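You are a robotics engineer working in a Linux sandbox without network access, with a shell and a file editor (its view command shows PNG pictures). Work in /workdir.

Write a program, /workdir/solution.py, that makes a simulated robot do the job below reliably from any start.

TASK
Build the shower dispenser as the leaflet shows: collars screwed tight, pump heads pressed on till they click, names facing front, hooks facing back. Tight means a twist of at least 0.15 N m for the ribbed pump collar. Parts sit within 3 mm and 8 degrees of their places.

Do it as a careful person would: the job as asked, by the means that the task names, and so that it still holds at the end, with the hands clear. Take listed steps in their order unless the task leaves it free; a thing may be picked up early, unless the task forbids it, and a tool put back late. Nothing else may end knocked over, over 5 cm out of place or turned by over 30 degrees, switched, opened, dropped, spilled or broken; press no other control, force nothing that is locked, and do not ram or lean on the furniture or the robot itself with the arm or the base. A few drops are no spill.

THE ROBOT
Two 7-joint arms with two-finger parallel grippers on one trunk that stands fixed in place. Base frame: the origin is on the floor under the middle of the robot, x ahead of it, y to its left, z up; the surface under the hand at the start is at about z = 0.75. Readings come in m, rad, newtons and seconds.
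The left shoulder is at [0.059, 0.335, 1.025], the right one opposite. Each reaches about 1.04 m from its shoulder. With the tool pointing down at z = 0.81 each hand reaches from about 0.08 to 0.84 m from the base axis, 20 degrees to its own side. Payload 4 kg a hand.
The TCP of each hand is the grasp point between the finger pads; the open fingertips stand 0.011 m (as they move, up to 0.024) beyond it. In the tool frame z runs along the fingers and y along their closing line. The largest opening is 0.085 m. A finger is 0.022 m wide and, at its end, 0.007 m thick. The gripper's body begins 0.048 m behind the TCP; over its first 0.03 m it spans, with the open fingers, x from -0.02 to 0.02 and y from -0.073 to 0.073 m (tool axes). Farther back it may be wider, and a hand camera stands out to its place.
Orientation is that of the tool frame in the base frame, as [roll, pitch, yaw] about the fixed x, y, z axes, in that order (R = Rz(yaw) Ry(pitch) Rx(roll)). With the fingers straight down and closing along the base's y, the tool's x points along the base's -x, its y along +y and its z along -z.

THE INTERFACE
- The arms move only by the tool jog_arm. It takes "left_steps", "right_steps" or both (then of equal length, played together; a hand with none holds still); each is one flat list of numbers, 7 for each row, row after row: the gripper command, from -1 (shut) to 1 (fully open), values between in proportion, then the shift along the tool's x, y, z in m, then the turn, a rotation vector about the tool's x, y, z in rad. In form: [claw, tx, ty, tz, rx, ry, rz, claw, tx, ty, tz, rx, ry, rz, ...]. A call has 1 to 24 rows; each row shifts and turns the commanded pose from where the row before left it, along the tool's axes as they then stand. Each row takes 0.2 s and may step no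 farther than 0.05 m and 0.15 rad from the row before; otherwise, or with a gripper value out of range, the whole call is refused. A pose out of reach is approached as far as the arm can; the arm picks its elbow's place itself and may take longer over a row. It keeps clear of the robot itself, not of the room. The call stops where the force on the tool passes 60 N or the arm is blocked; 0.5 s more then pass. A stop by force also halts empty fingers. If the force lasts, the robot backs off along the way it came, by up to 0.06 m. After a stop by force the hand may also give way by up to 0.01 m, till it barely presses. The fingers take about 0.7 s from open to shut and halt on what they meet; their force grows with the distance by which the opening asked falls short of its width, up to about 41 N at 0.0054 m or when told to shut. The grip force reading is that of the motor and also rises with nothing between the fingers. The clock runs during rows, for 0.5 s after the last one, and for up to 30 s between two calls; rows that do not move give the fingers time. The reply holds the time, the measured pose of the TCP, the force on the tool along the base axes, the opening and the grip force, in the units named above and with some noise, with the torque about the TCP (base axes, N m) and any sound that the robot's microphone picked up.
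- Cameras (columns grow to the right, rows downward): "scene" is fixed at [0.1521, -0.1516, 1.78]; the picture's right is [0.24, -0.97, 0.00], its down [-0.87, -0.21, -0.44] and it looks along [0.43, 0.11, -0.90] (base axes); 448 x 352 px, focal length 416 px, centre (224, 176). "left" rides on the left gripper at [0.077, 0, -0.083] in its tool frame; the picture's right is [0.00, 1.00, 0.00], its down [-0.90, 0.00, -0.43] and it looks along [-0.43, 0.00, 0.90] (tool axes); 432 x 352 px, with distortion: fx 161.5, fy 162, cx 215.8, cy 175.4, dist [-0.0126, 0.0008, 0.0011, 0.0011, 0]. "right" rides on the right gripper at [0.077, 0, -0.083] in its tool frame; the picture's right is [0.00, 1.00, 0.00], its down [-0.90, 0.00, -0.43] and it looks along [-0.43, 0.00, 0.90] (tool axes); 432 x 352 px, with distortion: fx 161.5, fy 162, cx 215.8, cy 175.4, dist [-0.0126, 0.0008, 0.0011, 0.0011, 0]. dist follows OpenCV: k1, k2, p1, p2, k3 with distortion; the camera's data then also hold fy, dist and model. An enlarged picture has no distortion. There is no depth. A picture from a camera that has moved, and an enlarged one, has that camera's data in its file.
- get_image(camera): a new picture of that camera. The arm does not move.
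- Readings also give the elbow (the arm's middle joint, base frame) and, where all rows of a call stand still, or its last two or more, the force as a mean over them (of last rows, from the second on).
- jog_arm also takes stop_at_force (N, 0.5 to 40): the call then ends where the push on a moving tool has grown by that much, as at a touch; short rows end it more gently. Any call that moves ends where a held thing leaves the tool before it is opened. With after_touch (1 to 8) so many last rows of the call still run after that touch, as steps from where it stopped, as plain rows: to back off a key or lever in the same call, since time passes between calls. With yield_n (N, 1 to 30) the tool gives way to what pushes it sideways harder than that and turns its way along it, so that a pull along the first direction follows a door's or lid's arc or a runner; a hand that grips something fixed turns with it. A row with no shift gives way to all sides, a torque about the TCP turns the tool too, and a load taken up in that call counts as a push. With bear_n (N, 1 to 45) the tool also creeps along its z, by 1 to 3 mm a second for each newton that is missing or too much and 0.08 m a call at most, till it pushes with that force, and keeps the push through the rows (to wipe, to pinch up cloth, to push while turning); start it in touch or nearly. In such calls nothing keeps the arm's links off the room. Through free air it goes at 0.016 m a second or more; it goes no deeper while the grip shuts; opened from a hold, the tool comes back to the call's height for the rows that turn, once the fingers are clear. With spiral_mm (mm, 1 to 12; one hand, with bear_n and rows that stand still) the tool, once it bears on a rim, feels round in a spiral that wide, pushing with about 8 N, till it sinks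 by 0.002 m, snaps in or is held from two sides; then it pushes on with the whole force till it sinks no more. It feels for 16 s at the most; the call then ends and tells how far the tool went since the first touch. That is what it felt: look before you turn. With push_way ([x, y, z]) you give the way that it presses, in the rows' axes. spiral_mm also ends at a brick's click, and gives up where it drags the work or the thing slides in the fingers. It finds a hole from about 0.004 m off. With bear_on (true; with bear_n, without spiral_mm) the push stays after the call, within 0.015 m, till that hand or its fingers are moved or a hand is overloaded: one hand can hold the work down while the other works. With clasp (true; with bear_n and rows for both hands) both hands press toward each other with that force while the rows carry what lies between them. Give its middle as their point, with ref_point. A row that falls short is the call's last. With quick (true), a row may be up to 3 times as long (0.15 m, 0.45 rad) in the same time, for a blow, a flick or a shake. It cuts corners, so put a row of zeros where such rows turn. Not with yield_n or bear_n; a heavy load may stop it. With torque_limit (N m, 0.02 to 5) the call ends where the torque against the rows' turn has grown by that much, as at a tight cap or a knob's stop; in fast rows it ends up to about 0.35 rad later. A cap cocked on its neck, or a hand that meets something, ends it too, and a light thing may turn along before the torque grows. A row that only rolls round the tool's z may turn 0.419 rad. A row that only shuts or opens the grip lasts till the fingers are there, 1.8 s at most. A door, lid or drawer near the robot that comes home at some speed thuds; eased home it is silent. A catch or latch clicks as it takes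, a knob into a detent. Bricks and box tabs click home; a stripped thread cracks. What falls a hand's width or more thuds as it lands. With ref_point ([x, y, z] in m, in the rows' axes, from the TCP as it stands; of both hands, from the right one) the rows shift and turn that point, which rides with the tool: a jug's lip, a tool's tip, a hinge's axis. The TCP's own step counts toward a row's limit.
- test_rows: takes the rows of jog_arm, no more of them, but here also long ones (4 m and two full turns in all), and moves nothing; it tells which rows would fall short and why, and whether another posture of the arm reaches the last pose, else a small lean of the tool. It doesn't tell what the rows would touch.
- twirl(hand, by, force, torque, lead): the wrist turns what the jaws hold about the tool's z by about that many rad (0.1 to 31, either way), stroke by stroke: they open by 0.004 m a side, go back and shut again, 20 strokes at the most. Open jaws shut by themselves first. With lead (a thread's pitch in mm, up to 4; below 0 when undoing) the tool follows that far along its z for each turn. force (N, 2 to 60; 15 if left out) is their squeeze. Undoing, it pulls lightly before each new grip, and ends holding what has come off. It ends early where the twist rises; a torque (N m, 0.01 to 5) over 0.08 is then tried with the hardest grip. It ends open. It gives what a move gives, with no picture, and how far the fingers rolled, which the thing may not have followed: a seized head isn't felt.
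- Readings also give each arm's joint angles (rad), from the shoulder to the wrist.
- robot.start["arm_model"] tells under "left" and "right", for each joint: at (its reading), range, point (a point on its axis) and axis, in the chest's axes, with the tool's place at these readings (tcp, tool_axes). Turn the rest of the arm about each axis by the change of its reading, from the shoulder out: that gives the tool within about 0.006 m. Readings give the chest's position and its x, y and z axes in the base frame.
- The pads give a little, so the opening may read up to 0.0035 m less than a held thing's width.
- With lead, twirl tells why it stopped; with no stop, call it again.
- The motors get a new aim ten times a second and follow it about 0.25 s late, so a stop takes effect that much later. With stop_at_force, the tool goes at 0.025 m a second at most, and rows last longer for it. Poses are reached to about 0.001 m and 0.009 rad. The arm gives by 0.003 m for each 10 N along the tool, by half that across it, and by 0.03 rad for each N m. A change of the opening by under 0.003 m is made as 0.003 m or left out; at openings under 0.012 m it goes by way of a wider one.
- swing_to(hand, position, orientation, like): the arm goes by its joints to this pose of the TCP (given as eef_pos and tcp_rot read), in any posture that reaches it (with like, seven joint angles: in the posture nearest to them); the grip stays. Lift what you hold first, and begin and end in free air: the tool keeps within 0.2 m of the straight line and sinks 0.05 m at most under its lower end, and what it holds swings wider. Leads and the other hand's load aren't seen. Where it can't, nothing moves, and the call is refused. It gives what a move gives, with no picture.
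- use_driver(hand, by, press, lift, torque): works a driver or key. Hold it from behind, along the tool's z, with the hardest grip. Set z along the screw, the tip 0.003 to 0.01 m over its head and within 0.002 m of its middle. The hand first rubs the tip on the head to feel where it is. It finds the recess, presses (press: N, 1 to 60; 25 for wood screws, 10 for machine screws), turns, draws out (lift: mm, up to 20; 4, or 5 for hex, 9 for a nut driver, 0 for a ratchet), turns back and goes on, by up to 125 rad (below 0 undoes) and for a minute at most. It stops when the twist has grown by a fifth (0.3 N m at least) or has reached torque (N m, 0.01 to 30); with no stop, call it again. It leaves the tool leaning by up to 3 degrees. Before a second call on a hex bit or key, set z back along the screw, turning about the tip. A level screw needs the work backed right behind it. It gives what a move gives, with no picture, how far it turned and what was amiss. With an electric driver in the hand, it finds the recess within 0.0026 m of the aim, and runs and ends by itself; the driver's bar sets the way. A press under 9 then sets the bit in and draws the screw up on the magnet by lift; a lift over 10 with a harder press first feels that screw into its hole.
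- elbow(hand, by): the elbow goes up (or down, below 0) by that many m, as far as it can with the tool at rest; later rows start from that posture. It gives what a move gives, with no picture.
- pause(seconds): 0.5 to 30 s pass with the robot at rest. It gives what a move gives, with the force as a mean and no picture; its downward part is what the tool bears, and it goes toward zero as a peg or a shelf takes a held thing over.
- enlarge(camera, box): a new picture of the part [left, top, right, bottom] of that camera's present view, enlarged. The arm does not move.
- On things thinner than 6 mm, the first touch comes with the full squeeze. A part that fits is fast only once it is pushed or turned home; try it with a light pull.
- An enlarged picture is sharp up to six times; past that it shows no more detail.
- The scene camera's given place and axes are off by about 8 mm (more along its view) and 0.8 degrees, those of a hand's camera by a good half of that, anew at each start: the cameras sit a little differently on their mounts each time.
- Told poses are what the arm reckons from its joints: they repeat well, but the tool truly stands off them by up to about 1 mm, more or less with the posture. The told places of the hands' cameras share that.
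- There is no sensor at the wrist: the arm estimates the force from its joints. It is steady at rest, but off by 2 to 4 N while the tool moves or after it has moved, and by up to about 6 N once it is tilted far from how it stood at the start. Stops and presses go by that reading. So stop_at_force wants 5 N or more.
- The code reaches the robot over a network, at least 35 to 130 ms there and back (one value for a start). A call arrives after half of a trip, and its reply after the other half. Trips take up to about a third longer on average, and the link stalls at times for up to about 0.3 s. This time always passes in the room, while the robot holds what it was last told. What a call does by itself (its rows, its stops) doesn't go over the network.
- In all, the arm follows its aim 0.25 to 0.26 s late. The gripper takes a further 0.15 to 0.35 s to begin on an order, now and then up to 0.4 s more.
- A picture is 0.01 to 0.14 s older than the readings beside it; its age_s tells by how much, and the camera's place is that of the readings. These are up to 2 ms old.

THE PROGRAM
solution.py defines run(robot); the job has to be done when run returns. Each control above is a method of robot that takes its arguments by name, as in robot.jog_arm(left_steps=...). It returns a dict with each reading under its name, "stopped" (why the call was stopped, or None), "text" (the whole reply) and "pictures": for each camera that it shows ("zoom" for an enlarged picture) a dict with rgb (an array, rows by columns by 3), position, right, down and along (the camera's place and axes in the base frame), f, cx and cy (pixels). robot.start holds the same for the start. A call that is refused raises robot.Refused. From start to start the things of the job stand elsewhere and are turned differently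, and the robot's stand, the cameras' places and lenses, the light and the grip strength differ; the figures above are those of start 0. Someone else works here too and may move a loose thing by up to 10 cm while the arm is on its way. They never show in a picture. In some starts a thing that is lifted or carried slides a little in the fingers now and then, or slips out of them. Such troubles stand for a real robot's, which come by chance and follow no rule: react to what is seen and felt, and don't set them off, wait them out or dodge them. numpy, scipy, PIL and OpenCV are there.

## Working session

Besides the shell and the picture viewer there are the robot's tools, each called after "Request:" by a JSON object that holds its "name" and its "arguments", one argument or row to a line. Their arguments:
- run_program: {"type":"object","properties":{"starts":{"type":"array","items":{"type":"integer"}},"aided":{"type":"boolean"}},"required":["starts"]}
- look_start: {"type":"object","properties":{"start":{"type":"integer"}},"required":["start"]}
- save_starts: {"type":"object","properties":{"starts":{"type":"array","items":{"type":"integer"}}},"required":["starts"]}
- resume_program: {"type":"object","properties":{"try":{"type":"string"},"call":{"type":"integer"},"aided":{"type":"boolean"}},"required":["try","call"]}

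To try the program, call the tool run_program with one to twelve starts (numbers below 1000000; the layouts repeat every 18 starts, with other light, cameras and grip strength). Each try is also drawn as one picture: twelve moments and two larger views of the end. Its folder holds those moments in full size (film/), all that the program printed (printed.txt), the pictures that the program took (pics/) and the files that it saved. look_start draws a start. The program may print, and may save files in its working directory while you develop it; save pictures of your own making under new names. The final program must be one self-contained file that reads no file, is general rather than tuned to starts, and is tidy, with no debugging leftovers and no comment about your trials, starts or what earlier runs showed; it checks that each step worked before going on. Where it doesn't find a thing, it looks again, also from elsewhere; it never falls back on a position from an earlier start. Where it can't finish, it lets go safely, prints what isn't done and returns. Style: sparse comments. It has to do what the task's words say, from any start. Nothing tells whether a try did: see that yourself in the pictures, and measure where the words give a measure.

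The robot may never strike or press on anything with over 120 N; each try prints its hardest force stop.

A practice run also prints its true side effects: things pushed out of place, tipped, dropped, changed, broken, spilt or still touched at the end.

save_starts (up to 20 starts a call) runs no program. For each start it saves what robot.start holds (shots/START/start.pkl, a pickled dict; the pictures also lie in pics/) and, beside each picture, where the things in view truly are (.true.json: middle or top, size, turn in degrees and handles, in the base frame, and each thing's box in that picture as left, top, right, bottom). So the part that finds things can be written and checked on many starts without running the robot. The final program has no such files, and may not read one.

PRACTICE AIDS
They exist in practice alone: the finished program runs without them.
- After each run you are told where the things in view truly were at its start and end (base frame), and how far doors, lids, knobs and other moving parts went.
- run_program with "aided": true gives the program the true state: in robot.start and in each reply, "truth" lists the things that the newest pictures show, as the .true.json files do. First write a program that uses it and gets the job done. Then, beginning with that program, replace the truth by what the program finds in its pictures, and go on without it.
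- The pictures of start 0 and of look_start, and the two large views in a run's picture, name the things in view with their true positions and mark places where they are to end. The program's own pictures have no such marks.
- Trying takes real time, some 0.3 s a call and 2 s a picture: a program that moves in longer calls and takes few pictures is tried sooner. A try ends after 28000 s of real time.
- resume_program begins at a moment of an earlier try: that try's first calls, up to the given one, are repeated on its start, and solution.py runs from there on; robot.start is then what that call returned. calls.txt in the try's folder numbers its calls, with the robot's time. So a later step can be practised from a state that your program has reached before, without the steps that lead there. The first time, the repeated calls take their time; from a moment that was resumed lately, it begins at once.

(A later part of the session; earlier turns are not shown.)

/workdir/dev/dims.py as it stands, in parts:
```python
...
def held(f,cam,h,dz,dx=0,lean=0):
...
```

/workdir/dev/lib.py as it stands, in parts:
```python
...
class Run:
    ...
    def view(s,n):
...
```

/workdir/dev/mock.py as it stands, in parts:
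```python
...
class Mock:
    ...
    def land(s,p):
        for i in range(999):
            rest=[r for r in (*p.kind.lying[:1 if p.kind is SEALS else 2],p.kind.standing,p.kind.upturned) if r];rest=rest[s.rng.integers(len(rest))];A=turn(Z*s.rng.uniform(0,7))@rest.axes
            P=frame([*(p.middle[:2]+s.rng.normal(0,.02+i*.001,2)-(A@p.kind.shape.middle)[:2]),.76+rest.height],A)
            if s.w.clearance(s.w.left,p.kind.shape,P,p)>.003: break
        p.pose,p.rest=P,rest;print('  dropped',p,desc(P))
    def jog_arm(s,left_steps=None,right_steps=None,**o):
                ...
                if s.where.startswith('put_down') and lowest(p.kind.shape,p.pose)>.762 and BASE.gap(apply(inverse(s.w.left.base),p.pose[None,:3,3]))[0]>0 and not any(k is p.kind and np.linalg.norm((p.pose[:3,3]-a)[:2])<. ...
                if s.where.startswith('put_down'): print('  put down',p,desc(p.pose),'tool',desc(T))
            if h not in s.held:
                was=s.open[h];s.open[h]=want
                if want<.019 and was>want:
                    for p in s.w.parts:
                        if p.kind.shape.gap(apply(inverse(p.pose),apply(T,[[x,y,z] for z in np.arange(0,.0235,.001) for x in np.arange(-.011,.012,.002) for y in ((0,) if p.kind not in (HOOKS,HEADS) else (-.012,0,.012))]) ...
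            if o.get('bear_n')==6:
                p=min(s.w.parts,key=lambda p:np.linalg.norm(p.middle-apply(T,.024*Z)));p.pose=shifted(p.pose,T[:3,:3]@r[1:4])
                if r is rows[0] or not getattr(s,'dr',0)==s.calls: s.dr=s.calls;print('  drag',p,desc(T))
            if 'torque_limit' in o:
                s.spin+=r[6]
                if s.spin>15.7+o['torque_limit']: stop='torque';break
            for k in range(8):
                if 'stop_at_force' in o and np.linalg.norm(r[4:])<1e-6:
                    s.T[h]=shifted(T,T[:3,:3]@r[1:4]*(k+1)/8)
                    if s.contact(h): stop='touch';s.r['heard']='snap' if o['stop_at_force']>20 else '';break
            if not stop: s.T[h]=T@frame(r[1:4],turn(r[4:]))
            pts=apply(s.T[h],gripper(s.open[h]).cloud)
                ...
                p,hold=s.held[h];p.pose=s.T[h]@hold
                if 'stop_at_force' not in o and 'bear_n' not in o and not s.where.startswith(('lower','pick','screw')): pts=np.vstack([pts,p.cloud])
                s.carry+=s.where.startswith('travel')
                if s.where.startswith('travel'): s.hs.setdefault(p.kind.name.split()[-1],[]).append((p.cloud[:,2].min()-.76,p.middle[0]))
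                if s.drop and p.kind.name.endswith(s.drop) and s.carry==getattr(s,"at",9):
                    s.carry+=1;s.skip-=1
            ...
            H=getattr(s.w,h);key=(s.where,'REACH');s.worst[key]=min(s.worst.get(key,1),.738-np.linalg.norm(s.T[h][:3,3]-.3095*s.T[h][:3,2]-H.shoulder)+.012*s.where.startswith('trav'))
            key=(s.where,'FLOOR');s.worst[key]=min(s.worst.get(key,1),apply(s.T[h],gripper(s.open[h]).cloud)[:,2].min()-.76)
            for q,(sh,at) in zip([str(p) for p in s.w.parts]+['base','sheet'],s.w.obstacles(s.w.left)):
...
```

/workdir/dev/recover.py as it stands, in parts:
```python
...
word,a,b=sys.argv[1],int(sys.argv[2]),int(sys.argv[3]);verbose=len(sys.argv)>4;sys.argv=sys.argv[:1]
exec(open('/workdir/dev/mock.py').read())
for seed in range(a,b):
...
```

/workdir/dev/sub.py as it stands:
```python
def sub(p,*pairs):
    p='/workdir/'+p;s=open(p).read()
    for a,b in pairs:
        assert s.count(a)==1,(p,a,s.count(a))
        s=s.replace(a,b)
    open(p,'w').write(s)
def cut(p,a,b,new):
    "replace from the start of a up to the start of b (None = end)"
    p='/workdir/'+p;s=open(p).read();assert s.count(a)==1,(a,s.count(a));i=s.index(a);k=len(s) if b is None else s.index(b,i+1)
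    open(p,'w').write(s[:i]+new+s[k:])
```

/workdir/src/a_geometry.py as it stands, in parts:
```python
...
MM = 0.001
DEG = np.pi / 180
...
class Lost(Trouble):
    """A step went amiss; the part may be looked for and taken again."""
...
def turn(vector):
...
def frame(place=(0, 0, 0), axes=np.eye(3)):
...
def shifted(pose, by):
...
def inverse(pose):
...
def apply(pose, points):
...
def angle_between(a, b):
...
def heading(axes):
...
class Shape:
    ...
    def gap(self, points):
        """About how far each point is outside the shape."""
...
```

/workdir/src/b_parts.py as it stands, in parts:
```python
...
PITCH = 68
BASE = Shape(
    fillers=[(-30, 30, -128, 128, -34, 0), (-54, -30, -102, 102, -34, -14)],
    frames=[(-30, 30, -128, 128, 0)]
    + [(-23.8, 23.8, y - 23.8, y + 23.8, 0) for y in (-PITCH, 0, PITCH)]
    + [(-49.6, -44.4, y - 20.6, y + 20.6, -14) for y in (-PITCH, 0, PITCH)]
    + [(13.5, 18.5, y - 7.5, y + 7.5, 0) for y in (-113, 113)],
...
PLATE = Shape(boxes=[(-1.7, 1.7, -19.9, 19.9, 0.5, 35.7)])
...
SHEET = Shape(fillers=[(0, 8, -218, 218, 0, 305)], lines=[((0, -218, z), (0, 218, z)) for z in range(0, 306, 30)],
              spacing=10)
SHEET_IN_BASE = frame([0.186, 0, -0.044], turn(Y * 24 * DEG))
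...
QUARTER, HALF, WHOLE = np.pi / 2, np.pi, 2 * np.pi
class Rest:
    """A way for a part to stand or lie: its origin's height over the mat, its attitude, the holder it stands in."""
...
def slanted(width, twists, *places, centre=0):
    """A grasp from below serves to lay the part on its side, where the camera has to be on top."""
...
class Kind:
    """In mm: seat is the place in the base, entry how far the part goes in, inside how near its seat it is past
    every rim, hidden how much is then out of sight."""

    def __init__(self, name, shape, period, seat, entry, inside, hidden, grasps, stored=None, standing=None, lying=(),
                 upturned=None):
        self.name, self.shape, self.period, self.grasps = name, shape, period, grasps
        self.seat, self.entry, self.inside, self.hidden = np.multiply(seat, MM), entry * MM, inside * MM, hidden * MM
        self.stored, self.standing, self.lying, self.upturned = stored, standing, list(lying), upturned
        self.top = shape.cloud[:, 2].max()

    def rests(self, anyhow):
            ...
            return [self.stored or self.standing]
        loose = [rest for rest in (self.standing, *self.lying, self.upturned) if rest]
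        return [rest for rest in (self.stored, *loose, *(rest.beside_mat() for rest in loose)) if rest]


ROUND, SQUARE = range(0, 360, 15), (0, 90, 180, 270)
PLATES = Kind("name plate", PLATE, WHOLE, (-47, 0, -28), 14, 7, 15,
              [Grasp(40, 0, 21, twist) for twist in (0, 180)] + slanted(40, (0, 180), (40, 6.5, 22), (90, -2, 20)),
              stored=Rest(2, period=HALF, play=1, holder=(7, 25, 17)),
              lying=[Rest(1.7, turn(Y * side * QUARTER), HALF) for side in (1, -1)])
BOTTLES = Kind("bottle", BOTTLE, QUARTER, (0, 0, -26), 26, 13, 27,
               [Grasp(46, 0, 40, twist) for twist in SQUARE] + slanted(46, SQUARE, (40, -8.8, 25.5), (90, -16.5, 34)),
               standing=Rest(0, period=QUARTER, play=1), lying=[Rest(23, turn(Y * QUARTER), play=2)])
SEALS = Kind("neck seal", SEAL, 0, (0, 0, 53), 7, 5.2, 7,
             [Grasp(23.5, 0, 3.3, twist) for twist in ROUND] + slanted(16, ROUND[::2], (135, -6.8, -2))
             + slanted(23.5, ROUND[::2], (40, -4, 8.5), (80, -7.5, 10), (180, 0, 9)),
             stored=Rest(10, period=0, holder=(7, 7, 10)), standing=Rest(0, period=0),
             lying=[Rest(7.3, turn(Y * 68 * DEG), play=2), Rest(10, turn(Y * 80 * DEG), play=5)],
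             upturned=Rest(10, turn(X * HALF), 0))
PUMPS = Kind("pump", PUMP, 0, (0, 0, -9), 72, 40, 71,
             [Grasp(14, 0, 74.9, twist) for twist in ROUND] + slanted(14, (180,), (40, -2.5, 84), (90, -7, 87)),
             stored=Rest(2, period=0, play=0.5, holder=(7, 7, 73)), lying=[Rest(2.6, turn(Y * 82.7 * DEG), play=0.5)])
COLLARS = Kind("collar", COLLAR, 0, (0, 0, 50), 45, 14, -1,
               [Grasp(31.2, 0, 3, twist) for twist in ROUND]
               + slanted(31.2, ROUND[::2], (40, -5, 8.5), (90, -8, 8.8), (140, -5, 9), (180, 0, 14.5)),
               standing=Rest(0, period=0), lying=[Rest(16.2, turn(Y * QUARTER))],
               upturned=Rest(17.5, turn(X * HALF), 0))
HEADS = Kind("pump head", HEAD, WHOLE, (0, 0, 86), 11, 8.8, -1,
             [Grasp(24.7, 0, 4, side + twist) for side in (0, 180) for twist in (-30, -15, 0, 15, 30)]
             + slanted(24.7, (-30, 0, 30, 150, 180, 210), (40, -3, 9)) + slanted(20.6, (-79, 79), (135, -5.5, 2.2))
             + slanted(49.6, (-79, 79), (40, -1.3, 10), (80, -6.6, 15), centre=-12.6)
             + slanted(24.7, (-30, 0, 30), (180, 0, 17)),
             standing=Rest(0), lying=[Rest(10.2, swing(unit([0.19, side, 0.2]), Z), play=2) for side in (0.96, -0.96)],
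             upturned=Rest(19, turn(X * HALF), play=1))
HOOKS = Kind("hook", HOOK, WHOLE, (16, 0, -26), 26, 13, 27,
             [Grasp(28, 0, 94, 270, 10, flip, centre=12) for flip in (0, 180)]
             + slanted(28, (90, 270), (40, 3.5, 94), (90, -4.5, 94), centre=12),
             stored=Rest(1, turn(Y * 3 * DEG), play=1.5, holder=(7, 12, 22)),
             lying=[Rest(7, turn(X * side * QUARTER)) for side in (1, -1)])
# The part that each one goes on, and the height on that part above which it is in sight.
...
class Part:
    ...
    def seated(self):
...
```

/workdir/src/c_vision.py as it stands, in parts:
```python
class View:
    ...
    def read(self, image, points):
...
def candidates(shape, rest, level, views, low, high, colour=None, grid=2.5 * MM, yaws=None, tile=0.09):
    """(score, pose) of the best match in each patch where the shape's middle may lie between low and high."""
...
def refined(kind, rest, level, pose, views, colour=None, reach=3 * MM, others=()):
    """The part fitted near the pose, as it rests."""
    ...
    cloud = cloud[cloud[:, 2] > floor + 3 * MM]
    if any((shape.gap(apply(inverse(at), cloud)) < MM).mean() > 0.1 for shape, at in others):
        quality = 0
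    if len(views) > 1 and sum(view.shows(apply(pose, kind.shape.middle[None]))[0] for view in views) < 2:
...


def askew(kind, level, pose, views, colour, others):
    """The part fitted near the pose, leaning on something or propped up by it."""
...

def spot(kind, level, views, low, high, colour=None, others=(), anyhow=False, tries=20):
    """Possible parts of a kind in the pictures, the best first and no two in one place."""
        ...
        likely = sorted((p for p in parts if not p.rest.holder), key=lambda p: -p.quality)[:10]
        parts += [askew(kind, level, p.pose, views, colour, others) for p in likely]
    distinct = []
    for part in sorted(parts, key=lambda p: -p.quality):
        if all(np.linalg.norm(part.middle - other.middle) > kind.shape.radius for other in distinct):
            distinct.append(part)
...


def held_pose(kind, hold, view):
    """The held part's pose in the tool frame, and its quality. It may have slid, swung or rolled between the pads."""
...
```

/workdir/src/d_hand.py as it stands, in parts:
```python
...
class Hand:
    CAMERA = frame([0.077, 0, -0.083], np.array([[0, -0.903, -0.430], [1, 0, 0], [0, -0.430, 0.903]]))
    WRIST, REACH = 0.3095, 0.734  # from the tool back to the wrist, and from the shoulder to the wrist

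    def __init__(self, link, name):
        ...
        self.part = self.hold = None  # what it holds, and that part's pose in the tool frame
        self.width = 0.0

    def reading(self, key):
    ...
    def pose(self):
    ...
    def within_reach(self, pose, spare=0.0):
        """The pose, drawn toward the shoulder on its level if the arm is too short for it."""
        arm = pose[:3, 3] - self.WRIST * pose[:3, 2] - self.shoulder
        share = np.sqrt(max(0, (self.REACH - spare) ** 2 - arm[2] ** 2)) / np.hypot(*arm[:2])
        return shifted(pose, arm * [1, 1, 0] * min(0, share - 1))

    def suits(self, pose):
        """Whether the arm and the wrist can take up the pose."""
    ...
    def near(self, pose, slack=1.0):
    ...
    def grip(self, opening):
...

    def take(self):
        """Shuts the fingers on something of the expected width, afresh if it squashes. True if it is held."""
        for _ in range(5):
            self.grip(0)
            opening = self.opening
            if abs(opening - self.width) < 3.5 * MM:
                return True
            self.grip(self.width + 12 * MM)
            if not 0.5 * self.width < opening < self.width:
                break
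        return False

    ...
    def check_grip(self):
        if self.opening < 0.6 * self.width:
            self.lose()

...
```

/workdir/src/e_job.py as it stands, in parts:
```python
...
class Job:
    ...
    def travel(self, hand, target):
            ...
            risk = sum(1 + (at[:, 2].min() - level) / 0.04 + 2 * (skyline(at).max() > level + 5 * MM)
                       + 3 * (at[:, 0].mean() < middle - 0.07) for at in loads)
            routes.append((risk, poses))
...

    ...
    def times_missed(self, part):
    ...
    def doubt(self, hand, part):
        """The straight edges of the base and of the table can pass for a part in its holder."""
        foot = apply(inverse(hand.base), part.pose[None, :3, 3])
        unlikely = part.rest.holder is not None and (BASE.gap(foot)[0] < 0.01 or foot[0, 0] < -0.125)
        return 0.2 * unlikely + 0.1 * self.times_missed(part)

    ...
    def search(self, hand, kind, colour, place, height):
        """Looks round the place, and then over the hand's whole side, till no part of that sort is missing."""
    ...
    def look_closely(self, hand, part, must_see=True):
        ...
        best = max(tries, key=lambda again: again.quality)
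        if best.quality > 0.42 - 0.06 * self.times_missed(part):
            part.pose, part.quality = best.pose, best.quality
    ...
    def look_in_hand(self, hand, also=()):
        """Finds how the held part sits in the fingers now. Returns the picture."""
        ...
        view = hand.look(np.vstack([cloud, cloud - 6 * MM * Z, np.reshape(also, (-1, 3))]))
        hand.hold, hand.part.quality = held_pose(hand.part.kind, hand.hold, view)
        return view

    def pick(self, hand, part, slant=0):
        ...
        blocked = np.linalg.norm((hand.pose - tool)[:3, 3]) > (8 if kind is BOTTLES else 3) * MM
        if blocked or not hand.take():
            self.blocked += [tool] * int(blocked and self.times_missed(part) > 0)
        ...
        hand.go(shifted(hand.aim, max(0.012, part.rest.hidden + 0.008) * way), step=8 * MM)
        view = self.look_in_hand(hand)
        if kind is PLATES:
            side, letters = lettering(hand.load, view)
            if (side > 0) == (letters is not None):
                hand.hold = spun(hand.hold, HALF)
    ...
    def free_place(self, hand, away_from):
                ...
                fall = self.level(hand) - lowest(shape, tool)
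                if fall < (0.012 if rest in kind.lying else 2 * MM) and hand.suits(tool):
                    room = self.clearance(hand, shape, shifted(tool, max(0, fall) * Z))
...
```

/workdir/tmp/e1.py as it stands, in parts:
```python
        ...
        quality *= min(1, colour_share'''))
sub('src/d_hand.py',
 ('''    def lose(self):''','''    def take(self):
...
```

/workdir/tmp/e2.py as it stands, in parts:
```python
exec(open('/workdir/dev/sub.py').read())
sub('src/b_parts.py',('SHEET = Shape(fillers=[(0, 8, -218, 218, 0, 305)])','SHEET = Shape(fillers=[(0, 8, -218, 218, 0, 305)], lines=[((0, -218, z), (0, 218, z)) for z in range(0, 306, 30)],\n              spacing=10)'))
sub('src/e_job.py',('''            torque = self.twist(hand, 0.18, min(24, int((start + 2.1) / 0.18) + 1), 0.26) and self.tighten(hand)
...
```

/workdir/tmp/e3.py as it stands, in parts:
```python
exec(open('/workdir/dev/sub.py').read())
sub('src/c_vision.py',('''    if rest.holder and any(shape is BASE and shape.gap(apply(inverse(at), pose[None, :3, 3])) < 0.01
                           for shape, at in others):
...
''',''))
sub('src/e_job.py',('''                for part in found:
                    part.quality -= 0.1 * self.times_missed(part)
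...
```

```bash
cd /workdir
cat > tmp/q.py <<'EOF'
import re,glob,sys,collections,numpy as np
for word,pat in (('look_closely',r'^\S+ +look_closely (?:orange |green |blue )?(.*?)\[.*q(\S+)'),('LIH',r'LIH (?:orange |green |blue )?(.*?) q(\S+)'),('inspect',r'inspect (?:orange |green |blue )?(.*?)\[.*q(\S+)')):
    S=collections.defaultdict(list)
    for d in sorted(sum((glob.glob(f'/workdir/runs/{r}_*') for r in sys.argv[1:]),[])):
        for l in open(d+'/log.txt',errors='ignore'):
            m=re.search(pat,l)
            if m: S[m.group(1)].append(float(m.group(2)))
    for k,v in S.items(): print(word,k,len(v),np.sort(v)[:6],np.median(v))
EOF
python3 tmp/q.py 019 020; cat dev/bench.py; grep -a -A12 'slipped' runs/022_start116/log.txt | grep -a -A14 'pump head has slipped' | head -24 | cut -c1-200
```

```text
look_closely name plate 36 [0.66 0.73 0.78 0.83 0.84 0.85] 0.86
look_closely bottle 40 [0.61 0.61 0.63 0.64 0.64 0.66] 0.7
look_closely neck seal 36 [0.84 0.84 0.84 0.84 0.85 0.85] 0.87
look_closely pump 36 [0.59 0.59 0.62 0.66 0.67 0.68] 0.71
look_closely collar 39 [0.6  0.79 0.81 0.82 0.83 0.83] 0.87
look_closely pump head 31 [0.72 0.73 0.73 0.73 0.73 0.74] 0.77
look_closely hook 20 [0.67 0.71 0.71 0.71 0.71 0.73] 0.74
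LIH name plate 76 [0.62 0.68 0.72 0.72 0.72 0.75] 0.82
LIH bottle 79 [0.36 0.44 0.46 0.46 0.47 0.5 ] 0.58
LIH neck seal 74 [0.74 0.75 0.77 0.78 0.78 0.78] 0.83
LIH pump 72 [0.6  0.61 0.61 0.62 0.63 0.64] 0.68
LIH collar 71 [0.62 0.77 0.77 0.78 0.78 0.78] 0.84
LIH pump head 62 [0.37 0.61 0.64 0.64 0.64 0.64] 0.71
LIH hook 45 [0.65 0.66 0.68 0.68 0.68 0.68] 0.73
inspect name plate 36 [0.82 0.83 0.83 0.83 0.84 0.84] 0.87
inspect bottle 36 [0.62 0.62 0.63 0.63 0.64 0.64] 0.67
inspect neck seal 36 [0.79 0.81 0.82 0.82 0.83 0.83] 0.84
inspect pump 36 [0.55 0.58 0.63 0.67 0.68 0.68] 0.72
inspect pump head 30 [0.66 0.67 0.71 0.71 0.71 0.72] 0.75
inspect hook 20 [0.66 0.7  0.7  0.72 0.72 0.73] 0.75
# bench.py SIDES RUN... : offline first survey against the truth
exec(open('/workdir/dev/lib.py').read())
import time
def bench(d,sides='rl'):
  r=Run(d);txt=open(r.d+'/log.txt').read().split('\n');T=r.log['truth']
  starts=sorted({int(l.split()[0].split('/')[1]) for l in txt if ' spot ' in l})[:2]
  for side,end in zip('rl',starts):
    if side not in sides: continue
    l=[l for l in txt if ' mount [' in l]['rl'.index(side)];b=np.array(l.split('base [')[1].split('|')[0].split(),float)/1000
    V=[r.view(n) for n in range(end-9,end)];O=[(BASE,frame(b)),(SHEET,frame(b)@SHEET_IN_BASE)];sg=1 if side=='l' else -1
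    TT=[t for n in range(end-9,end) for t in (T[n] or [])]
    e=sorted((b[1]+sg*.11,b[1]+sg*.57));lo,hi=(b[0]-.19,e[0]),(b[0]+.27,e[1]);out=d[-2:]
    W=[(PUMPS,None,3),(HOOKS,None,2),(COLLARS,None,3),(HEADS,None,3)] if side=='r' else [(k,c,1) for k in (BOTTLES,PLATES) for c in COLOURS]
    for k,c,n in W:
        t=time.time();F=spot(k,b[2]-.034,V,lo,hi,c,O);O+=[(k.shape,p.pose) for p in F[:n]]
        out+=' | %s%s %.0fs'%(k.name[-5:-3],(c or '')[:1],time.time()-t)
        for p in F[:n]:
            C=[t for t in TT if k.name.split()[-1] in t['name'] and (c or '') in t['name']]
            if C:
                t=min(C,key=lambda t:np.linalg.norm(t['centre']-p.middle));out+=' e%.0f'%(np.linalg.norm(t['centre']-p.middle)*1000)
                if k is BOTTLES: out+=' t%d/%d%s'%(angle_between(p.pose[:3,2],Z)/DEG,t['tilt'],'' if p.rest in [k.standing,*k.lying] else 'A')
            out+=' q%.0f'%(p.quality*100)
        if len(F)>n: out+='>%.0f'%(F[n].quality*100)
    print(out,flush=True)
if __name__=='__main__':
    for d in sys.argv[2:]: bench(d,sys.argv[1])
978/298    !! aim_at the pump head has slipped out w0.0 [523.7 -258.7 927.7|179.8 0.3 -180.0]
978/298   !! put the pump head has slipped out w0.0 [523.7 -258.7 927.7|179.8 0.3 -180.0]
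979/298  *search r pump head None [ 523.7 -258.7  927.7] 0.2050 t=1943
979/298   *survey r [ 383.7 -398.7] [ 663.7 -118.7] 0.2050 pump head t=1943
988/302  TRUE []
988/302  LOOSE [('pump head[520.7 -474.1 761.2|-0.0 0.1 -0.1]q0.59', array([ 508.3, -474.1,  770.8]))]
988/302  *make_ready r pump head[520.7 -474.1 761.2|-0.0 0.1 -0.1]q0.59 t=1955
988/302  *pick r pump head[520.7 -474.1 761.2|-0.0 0.1 -0.1]q0.59 t=1955
991/303   look_closely pump head[520.9 -473.8 761.0|-0.1 0.1 0.0]q0.75 -> None
991/303      true-est pump head [ 22.4 348.8 120.5] yaw -90.0 tilt 1
997/304   LIH pump head q0.62 [-0.4 0.8 28.1|179.9 -0.2 149.8] w24.8
997/304      true-est pump head [ 21.8 348.5 108.4] yaw -90.0 tilt 1
997/304  *put r -1 t=1966
999/305    base True q0.70 [544.3 -124.1 794.0|-0.0 0.0 -0.2]
--
1017/309    !! aim_at the hook has slipped out w42.9 [664.6 -64.9 915.5|179.9 -9.7 89.5]
```

```bash
cd /workdir && cp -r src src_022 && export OMP_NUM_THREADS=1 && cat > tmp/e.py <<'EOF'
exec(open('/workdir/dev/sub.py').read())
sub('src/b_parts.py',
('''    every rim, hidden how much is then out of sight."""''','''    every rim, hidden how much is then out of sight. Tipped are rests that it may fall into but isn't put down in."""'''),
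('                 upturned=None):','                 upturned=None, tipped=()):'),
('''        self.stored, self.standing, self.lying, self.upturned = stored, standing, list(lying), upturned
''','''        self.stored, self.standing, self.lying, self.upturned, self.tipped = stored, standing, lying, upturned, tipped
'''),
('*self.lying, self.upturned) if rest]','*self.lying, self.upturned, *self.tipped) if rest]'),
('''for rest in loose)) if rest]
''','''for rest in loose)) if rest]

    def leanings(self):
        """Rough rests for a part that is propped up by something."""
        attitudes = [turn(Y * tilt * DEG) @ turn(Z * roll) for tilt in range(18, 163, 18)
                     for roll in np.arange(0, self.period or 0.1, 45 * DEG)]
        return [Rest(-(self.shape.cloud @ axes[2]).min() / MM, axes) for axes in attitudes]
'''),
('''              lying=[Rest(1.7, turn(Y * side * QUARTER), HALF) for side in (1, -1)])''',
'''              lying=[Rest(1.7, turn(Y * side * QUARTER), HALF) for side in (1, -1)],
              tipped=[Rest(-0.5, period=HALF), Rest(19.9, turn(X * QUARTER), HALF)])'''),
('upturned=Rest(19, turn(X * HALF), play=1))','upturned=Rest(19, turn(X * HALF), play=1), tipped=[Rest(4.2, turn(Y * -24 * DEG), play=1)])'),
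('''(90, -4.5, 94), centre=12),
''','''(90, -4.5, 94), centre=12)
             + slanted(14, (0,), (40, 8.5, 96), (90, 4, 99)) + slanted(14, (180,), (35, -12, 96), (80, -16, 99)),
'''),
('''             lying=[Rest(7, turn(X * side * QUARTER)) for side in (1, -1)])''',
'''             lying=[Rest(7, turn(X * QUARTER)), Rest(7, turn(X * -QUARTER)), Rest(2, turn(Y * -QUARTER)),
                    Rest(1.9, turn(Y * 74 * DEG))])'''))
sub('src/c_vision.py',
('''    if any((shape.gap(apply(inverse(at), cloud)) < MM).mean() > 0.1 for shape, at in others):
''','''    gaps = [shape.gap(apply(inverse(at), cloud)) for shape, at in others]
    if any((gap < MM).mean() > 0.45 or (gap < -1.5 * MM).mean() > 0.1 for gap in gaps):
'''),
('''        parts += [askew(kind, level, p.pose, views, colour, others) for p in likely]
''','''        parts += [askew(kind, level, p.pose, views, colour, others) for p in likely]
        if not any(part.quality > 0.54 for part in parts) and (high - low).max() < 0.3:
            parts += leaning(kind, level, views, low, high, colour, others)
'''),
('''def spot(kind''','''def leaning(kind, level, views, low, high, colour, others):
    """Parts that are propped up by something."""
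    guesses = [guess for rest in kind.leanings()
               for guess in candidates(kind.shape, rest, level, views, low, high, colour, 4 * MM, tile=0.14)[:4]]
    guesses.sort(key=lambda guess: -guess[0])
    return [askew(kind, level, pose, views, colour, others) for _, pose in guesses[:40]]


def spot(kind'''))
sub('src/d_hand.py',
('''    WRIST, REACH = 0.3095, 0.734  # from the tool back to the wrist, and from the shoulder to the wrist
''','''    WRIST = 0.3095  # from the tool back to the wrist
    FOLDED, REACH = 0.24, 0.734  # from the shoulder to the wrist
'''),
('''        """The pose, drawn toward the shoulder on its level if the arm is too short for it."""
        arm = pose[:3, 3] - self.WRIST * pose[:3, 2] - self.shoulder
        share = np.sqrt(max(0, (self.REACH - spare) ** 2 - arm[2] ** 2)) / np.hypot(*arm[:2])
        return shifted(pose, arm * [1, 1, 0] * min(0, share - 1))
''','''        """The pose, moved on its level if it is too far from the shoulder or too near."""
        arm = pose[:3, 3] - self.WRIST * pose[:3, 2] - self.shoulder
        far, farthest = np.hypot(*arm[:2]), np.sqrt(max(0, (self.REACH - spare) ** 2 - arm[2] ** 2))
        return shifted(pose, arm * [1, 1, 0] * (np.clip(far, self.FOLDED + spare, farthest) / far - 1))
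'''),
('        self.width = 0.0\n','        self.width = self.gripped = 0.0  # the part\'s width, and the opening that it was taken with\n'),
('''    def take(self):
        """Shuts the fingers on something of the expected width, afresh if it squashes. True if it is held."""
        for _ in range(5):
            self.grip(0)
            opening = self.opening
            if abs(opening - self.width) < 3.5 * MM:
                return True
            self.grip(self.width + 12 * MM)
            if not 0.5 * self.width < opening < self.width:
''','''    def take(self, soft=False):
        """Shuts the fingers on something of the expected width, afresh if it squashes and isn't meant to."""
        for _ in range(5):
            self.grip(0)
            self.gripped = self.opening
            if (0.3 * self.width if soft else self.width - 3.5 * MM) < self.gripped < self.width + 3.5 * MM:
                return True
            self.grip(self.width + 12 * MM)
            if not 0.5 * self.width < self.gripped < self.width:
'''),
('self.opening < 0.6 * self.width','self.opening < 0.6 * self.gripped'))
sub('src/e_job.py',
("+ 3 * (at[:, 0].mean() < middle - 0.07) for at in loads)","+ 3 * (at[:, 0].mean() - (at[:, 2].max() - level) < middle - 0.17) for at in loads)"),
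('''        """The straight edges of the base and of the table can pass for a part in its holder."""
        foot = apply(inverse(hand.base), part.pose[None, :3, 3])
        unlikely = part.rest.holder is not None and (BASE.gap(foot)[0] < 0.01 or foot[0, 0] < -0.125)
''','''        """The straight edges of the base, the mat and the table can pass for a part."""
        foot = apply(inverse(hand.base), part.pose[None, :3, 3])
        if part.rest.holder:
            unlikely = BASE.gap(foot)[0] < 0.01 or not -0.125 < foot[0, 0] < 0.16
        else:
            unlikely = part.kind is HOOKS and abs(part.pose[1, 2]) > 0.95 and not -0.14 < foot[0, 0] < 0.16
'''),
('if best.quality > 0.42 - 0.06 * self.times_missed(part):','if best.quality > (0.56 if must_see else 0.48) - 0.08 * self.times_missed(part):'),
('''        hand.hold, hand.part.quality = held_pose(hand.part.kind, hand.hold, view)
''','''        if hand.opening > 0.7 * hand.width:
            hand.hold, hand.part.quality = held_pose(hand.part.kind, hand.hold, view)
'''),
('if blocked or not hand.take():','if blocked or not hand.take(soft=kind is SEALS and not part.rest.holder):'),
('''        view = self.look_in_hand(hand)
        if kind is PLATES:''','''        view = self.look_in_hand(hand)
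        if not slant and angle_between(hand.hold[:3, 2], grasp.pose[2, :3]) > 10 * DEG:
            raise Lost(f"the {part} is askew in the fingers")
        if kind is PLATES:'''),
('if fall < (0.012 if rest in kind.lying else 2 * MM) and hand.suits(tool):','if fall < 0.012 and hand.suits(tool):'))
EOF
python3 tmp/e.py && cat > dev/lost.py <<'EOF'
# lost.py RUN... : replays the first search after each drop offline against the truth
exec(open('/workdir/dev/lib.py').read())
import re,time,warnings;warnings.simplefilter('ignore')
from numpy import array
K={k.name:k for k in (PLATES,BOTTLES,SEALS,PUMPS,COLLARS,HEADS,HOOKS)}
def pose_of(t):
    v=np.array(t.replace('|',' ').split(),float);return frame(v[:3]/1e3,Rotation.from_euler('xyz',v[3:]*DEG).as_matrix())
def cases(d):
    r=Run(d);L=open(r.d+'/log.txt').read().split('\n');base=None;seated=[]
    for i,l in enumerate(L):
        m=re.search(r' base (?:True q\S+ )?\[(.*?)\]',l)
        if m: base=pose_of(m.group(1))
        m=re.search(r'\*mount_part \w (.*?) (-?\d) t=',l)
        if m: cur=(K[m.group(1)],int(m.group(2)));fresh=True
        if re.search(r'inspect .* -> True|screw over',l): seated.append(cur)
        m=re.search(r'(\d+)/(\d+) +\*search \w (.*?) (orange|green|blue|None) \[(.*?)\]',l)
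        if m and fresh and any('slipped' in x or 'DROP' in x for x in L[i-12:i]):
            fresh=False;n=int(m.group(2));k=K[m.group(3)];c=None if m.group(4)=='None' else m.group(4);p=np.array(m.group(5).split(),float)/1e3
            O=[(BASE,base),(SHEET,base@SHEET_IN_BASE)]+[(q.shape,base@frame(q.seat+Y*col*(113 if q is HOOKS else PITCH)*MM)) for q,col in seated]
            T={tuple(t['centre']):t for x in r.log['truth'][n:n+4] for t in (x['things'] if isinstance(x,dict) else x or []) if t['name'].split()[-1]==k.name.split()[-1] and (c or '') in t['name']}
            yield r,n,k,c,p,base,O,[t for t in T.values() if .74<t['centre'][2]<.815]
if __name__=='__main__':
  words=[a for a in sys.argv[1:] if a.isalpha()]
  for d in [a for a in sys.argv[1:] if not a.isalpha()]:
    for r,n,k,c,p,base,O,T in cases(d):
        if words and k.name.split()[-1] not in words: continue
        # parts still in their first places count as known
        home=[t for t in T if t['tilt']<6 and k.stored and abs(t['centre'][2]-{PUMPS:.814,HOOKS:.814,SEALS:.775,PLATES:.78}[k])<.0015]
        O=O+[(k.shape,frame(np.array(t['centre'])-turn(Y*3*DEG*(k is HOOKS))@k.shape.middle,turn(Y*3*DEG*(k is HOOKS)))) for t in home];T=[t for t in T if t not in home]
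        if not T: continue
        t0=time.time();F=spot(k,base[2,3]-.034,[r.view(i) for i in range(n,n+4)],p[:2]-.14,p[:2]+.14,c,O,True)
        print(d,n,k.name,'%.0fs'%(time.time()-t0),'true',[(np.round(np.array(t['centre'])*1e3).tolist(),t['tilt']) for t in T],' found',' '.join('[e%.0f t%.0f q%.2f]'%(min(np.linalg.norm(f.middle-t['centre']) for t in T)*1e3,angle_between(f.pose[:3,2],Z)/DEG,f.quality) for f in F[:4]),flush=True)
EOF
(python3 dev/lost.py plate pump head hook 022_start108 022_start111 022_start116 > tmp/m1.txt 2>&1 &); timeout 570 python3 dev/lost.py plate pump head hook 022_start120 022_start123 022_start125 > tmp/m2.txt 2>&1; cat tmp/m1.txt tmp/m2.txt
```

```text
022_start108 40 name plate 8s true [([503.0, 71.0, 778.0], 0)]  found [e2 t0 q0.63] [e86 t84 q0.32] [e118 t0 q0.28] [e118 t0 q0.21]
022_start108 252 hook 203s true [([676.0, -284.0, 772.0], 90)]  found [e6 t90 q0.49] [e123 t124 q0.48] [e111 t74 q0.47] [e147 t3 q0.44]
022_start111 40 name plate 7s true [([502.0, 182.0, 778.0], 0)]  found [e1 t0 q0.68] [e102 t98 q0.37] [e131 t0 q0.26] [e35 t90 q0.09]
022_start111 52 name plate 7s true [([503.0, 164.0, 778.0], 0)]  found [e2 t0 q0.68] [e70 t94 q0.29] [e123 t1 q0.28] [e33 t90 q0.12]
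022_start111 301 pump 26s true [([457.0, -136.0, 769.0], 82)]  found [e0 t82 q0.60] [e209 t0 q0.27] [e162 t0 q0.26] [e170 t83 q0.23]
022_start116 35 name plate 6s true [([496.0, 137.0, 762.0], 90)]  found [e1 t90 q0.76] [e28 t90 q0.06]
022_start116 309 hook 72s true [([656.0, -128.0, 765.0], 74)]  found [e1 t74 q0.71] [e124 t71 q0.52] [e98 t90 q0.50] [e97 t94 q0.43]
022_start120 35 name plate 5s true [([501.0, 227.0, 780.0], 90)]  found [e0 t90 q0.64] [e34 t90 q0.10]
022_start120 326 pump 47s true [([593.0, 25.0, 786.0], 116)]  found [e1 t116 q0.56] [e54 t161 q0.33] [e161 t83 q0.31] [e60 t0 q0.25]
022_start120 371 hook 198s true [([711.0, -246.0, 778.0], 114)]  found [e72 t45 q0.59] [e3 t114 q0.53] [e71 t90 q0.35] [e132 t4 q0.33]
022_start123 35 name plate 18s true [([472.0, -58.0, 772.0], 89)]  found [e1 t91 q0.70]
022_start123 454 pump head 46s true [([590.0, -196.0, 770.0], 180)]  found [e130 t0 q0.65] [e2 t179 q0.58] [e29 t0 q0.29] [e88 t24 q0.29]
022_start123 475 hook 69s true [([598.0, -326.0, 774.0], 90)]  found [e0 t90 q0.65] [e142 t3 q0.33] [e80 t90 q0.32] [e177 t90 q0.25]
022_start125 35 name plate 7s true [([459.0, -43.0, 762.0], 90)]  found [e1 t90 q0.74] [e28 t90 q0.14] [e30 t90 q0.04]
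022_start125 332 pump 28s true [([492.0, -128.0, 769.0], 82)]  found [e1 t83 q0.66] [e142 t0 q0.29] [e73 t85 q0.26] [e136 t0 q0.20]
022_start125 368 hook 73s true [([662.0, -102.0, 765.0], 74)]  found [e1 t74 q0.65] [e193 t90 q0.51] [e87 t90 q0.49] [e76 t4 q0.42]
```

```bash
cd /workdir && export OMP_NUM_THREADS=1 && cat > tmp/e.py <<'EOF'
exec(open('/workdir/dev/sub.py').read())
sub('dev/mock.py',("(*p.kind.lying[:1 if p.kind is SEALS else 2],p.kind.standing,p.kind.upturned)","(*p.kind.lying[:1 if p.kind is SEALS else 4],p.kind.standing,p.kind.upturned,*p.kind.tipped)"),
("p.pose=shifted(p.pose,T[:3,:3]@r[1:4])\n","p.pose=shifted(p.pose,T[:3,:3]@r[1:4])\n                if p.kind is PLATES and abs(p.pose[2,0])<.5: A=turn(Z*heading(p.pose))@turn(Y*QUARTER);p.rest=PLATES.lying[0];p.pose=frame([*(p.middle-A@PLATE.middle)[:2],.7617],A)\n"),
("            key=(s.where,'FLOOR')","            key=(s.where,'FOLD');s.worst[key]=min(s.worst.get(key,1),np.linalg.norm(s.T[h][:3,3]-.3095*s.T[h][:3,2]-H.shoulder)-.235+.012*s.where.startswith('trav'))\n            key=(s.where,'FLOOR')"))
EOF
python3 tmp/e.py; (for k in plate seal bottle pump; do timeout 200 python3 dev/recover.py $k 0 18; done > tmp/m1.txt 2>&1 &) ; for k in hook head collar; do timeout 180 python3 dev/recover.py $k 0 18; done > tmp/m2.txt 2>&1; grep -av 'ok downs [0-3] drags [01] looks [0-2] [0-9]*s *$' tmp/m1.txt tmp/m2.txt | cut -c5-200; wc -l tmp/m?.txt
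```

```text
m1.txt:plate 5 ok downs 2 drags 1 looks 3 3s  
m1.txt:plate 16 ok downs 2 drags 2 looks 3 4s  
m1.txt:bottle 5 ok downs 0 drags 0 looks 1 1s {' / bottle': -3}  orange bottle 667.7 324.7 760.0 | 0.0 0.0 -153.3
m1.txt:bottle 6 ok downs 2 drags 0 looks 1 3s {'pick bottle / FLOOR': -4}  green bottle 675.3 -59.6 783.0 | -148.0 90.0 0.0
m1.txt:bottle 7 ok downs 0 drags 0 looks 1 1s {' / bottle': -2}  green bottle 623.2 -22.8 760.0 | 0.0 0.0 -48.9
m1.txt:bottle 8 ok downs 0 drags 0 looks 1 2s {'travel  / bottle': -5, 'pick bottle / FLOOR': -4, ' / bottle': -16}  blue bottle 639.2 263.8 760.0 | 0.0 0.0 127.8
m1.txt:bottle 12 FAIL a bottle can't be fitted downs 0 drags 8 looks 9 5s   blue bottle 494.1 334.5 783.0 | 91.1 90.0 0.0
m1.txt:bottle 15 ok downs 0 drags 0 looks 1 1s {' / bottle': -3}  orange bottle 622.3 144.9 760.0 | 0.0 0.0 138.1
m1.txt:pump 0 ok downs 2 drags 2 looks 3 5s  
m1.txt:pump 4 ok downs 2 drags 2 looks 3 5s  
m1.txt:pump 5 FAIL a pump can't be fitted downs 0 drags 0 looks 9 6s   pump 503.0 -255.6 762.6 | 0.0 82.7 -153.3
m1.txt:pump 7 ok downs 2 drags 2 looks 3 6s  
m1.txt:pump 9 ok downs 2 drags 2 looks 3 5s  
m1.txt:pump 10 FAIL a pump can't be fitted downs 0 drags 0 looks 9 8s   pump 506.3 -329.5 762.6 | 0.0 82.7 170.7
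m1.txt:pump 14 ok downs 2 drags 3 looks 4 5s  
m1.txt:pump 15 ok downs 2 drags 2 looks 3 5s  
m2.txt:hook 8 FAIL a hook can't be fitted downs 50 drags 10 looks 11 91s   hook 685.2 -371.4 761.9 | 0.0 74.0 127.8
m2.txt:hook 12 FAIL a hook can't be fitted downs 0 drags 0 looks 17 13s   hook 645.7 83.3 761.9 | 0.0 74.0 75.9
m2.txt:hook 16 FAIL a hook can't be fitted downs 0 drags 0 looks 9 6s {'drag hook / hook': -2}  hook 584.2 -277.2 767.0 | -90.0 0.0 -9.2
m2.txt:head 1 ok downs 2 drags 1 looks 2 6s {'drag head / head': -2}  pump head 555.6 -178.9 770.2 | -78.2 -11.0 62.7
m2.txt:head 12 ok downs 0 drags 0 looks 2 4s {'travel  / seal': 4, 'travel  / pump': 1, 'travel  / collar': -1}  pump head 644.0 67.9 764.2 | 0.0 -24.0 20.7
m2.txt:collar 1 ok downs 4 drags 0 looks 1 12s  
m2.txt:collar 7 ok downs 4 drags 0 looks 1 11s  
m2.txt:collar 12 FAIL a collar can't be fitted downs 0 drags 0 looks 17 15s   collar 635.5 128.5 777.5 | 180.0 0.0 75.9
m2.txt:collar 15 ok downs 4 drags 0 looks 1 10s  
  72 tmp/m1.txt
  54 tmp/m2.txt
 126 total
```

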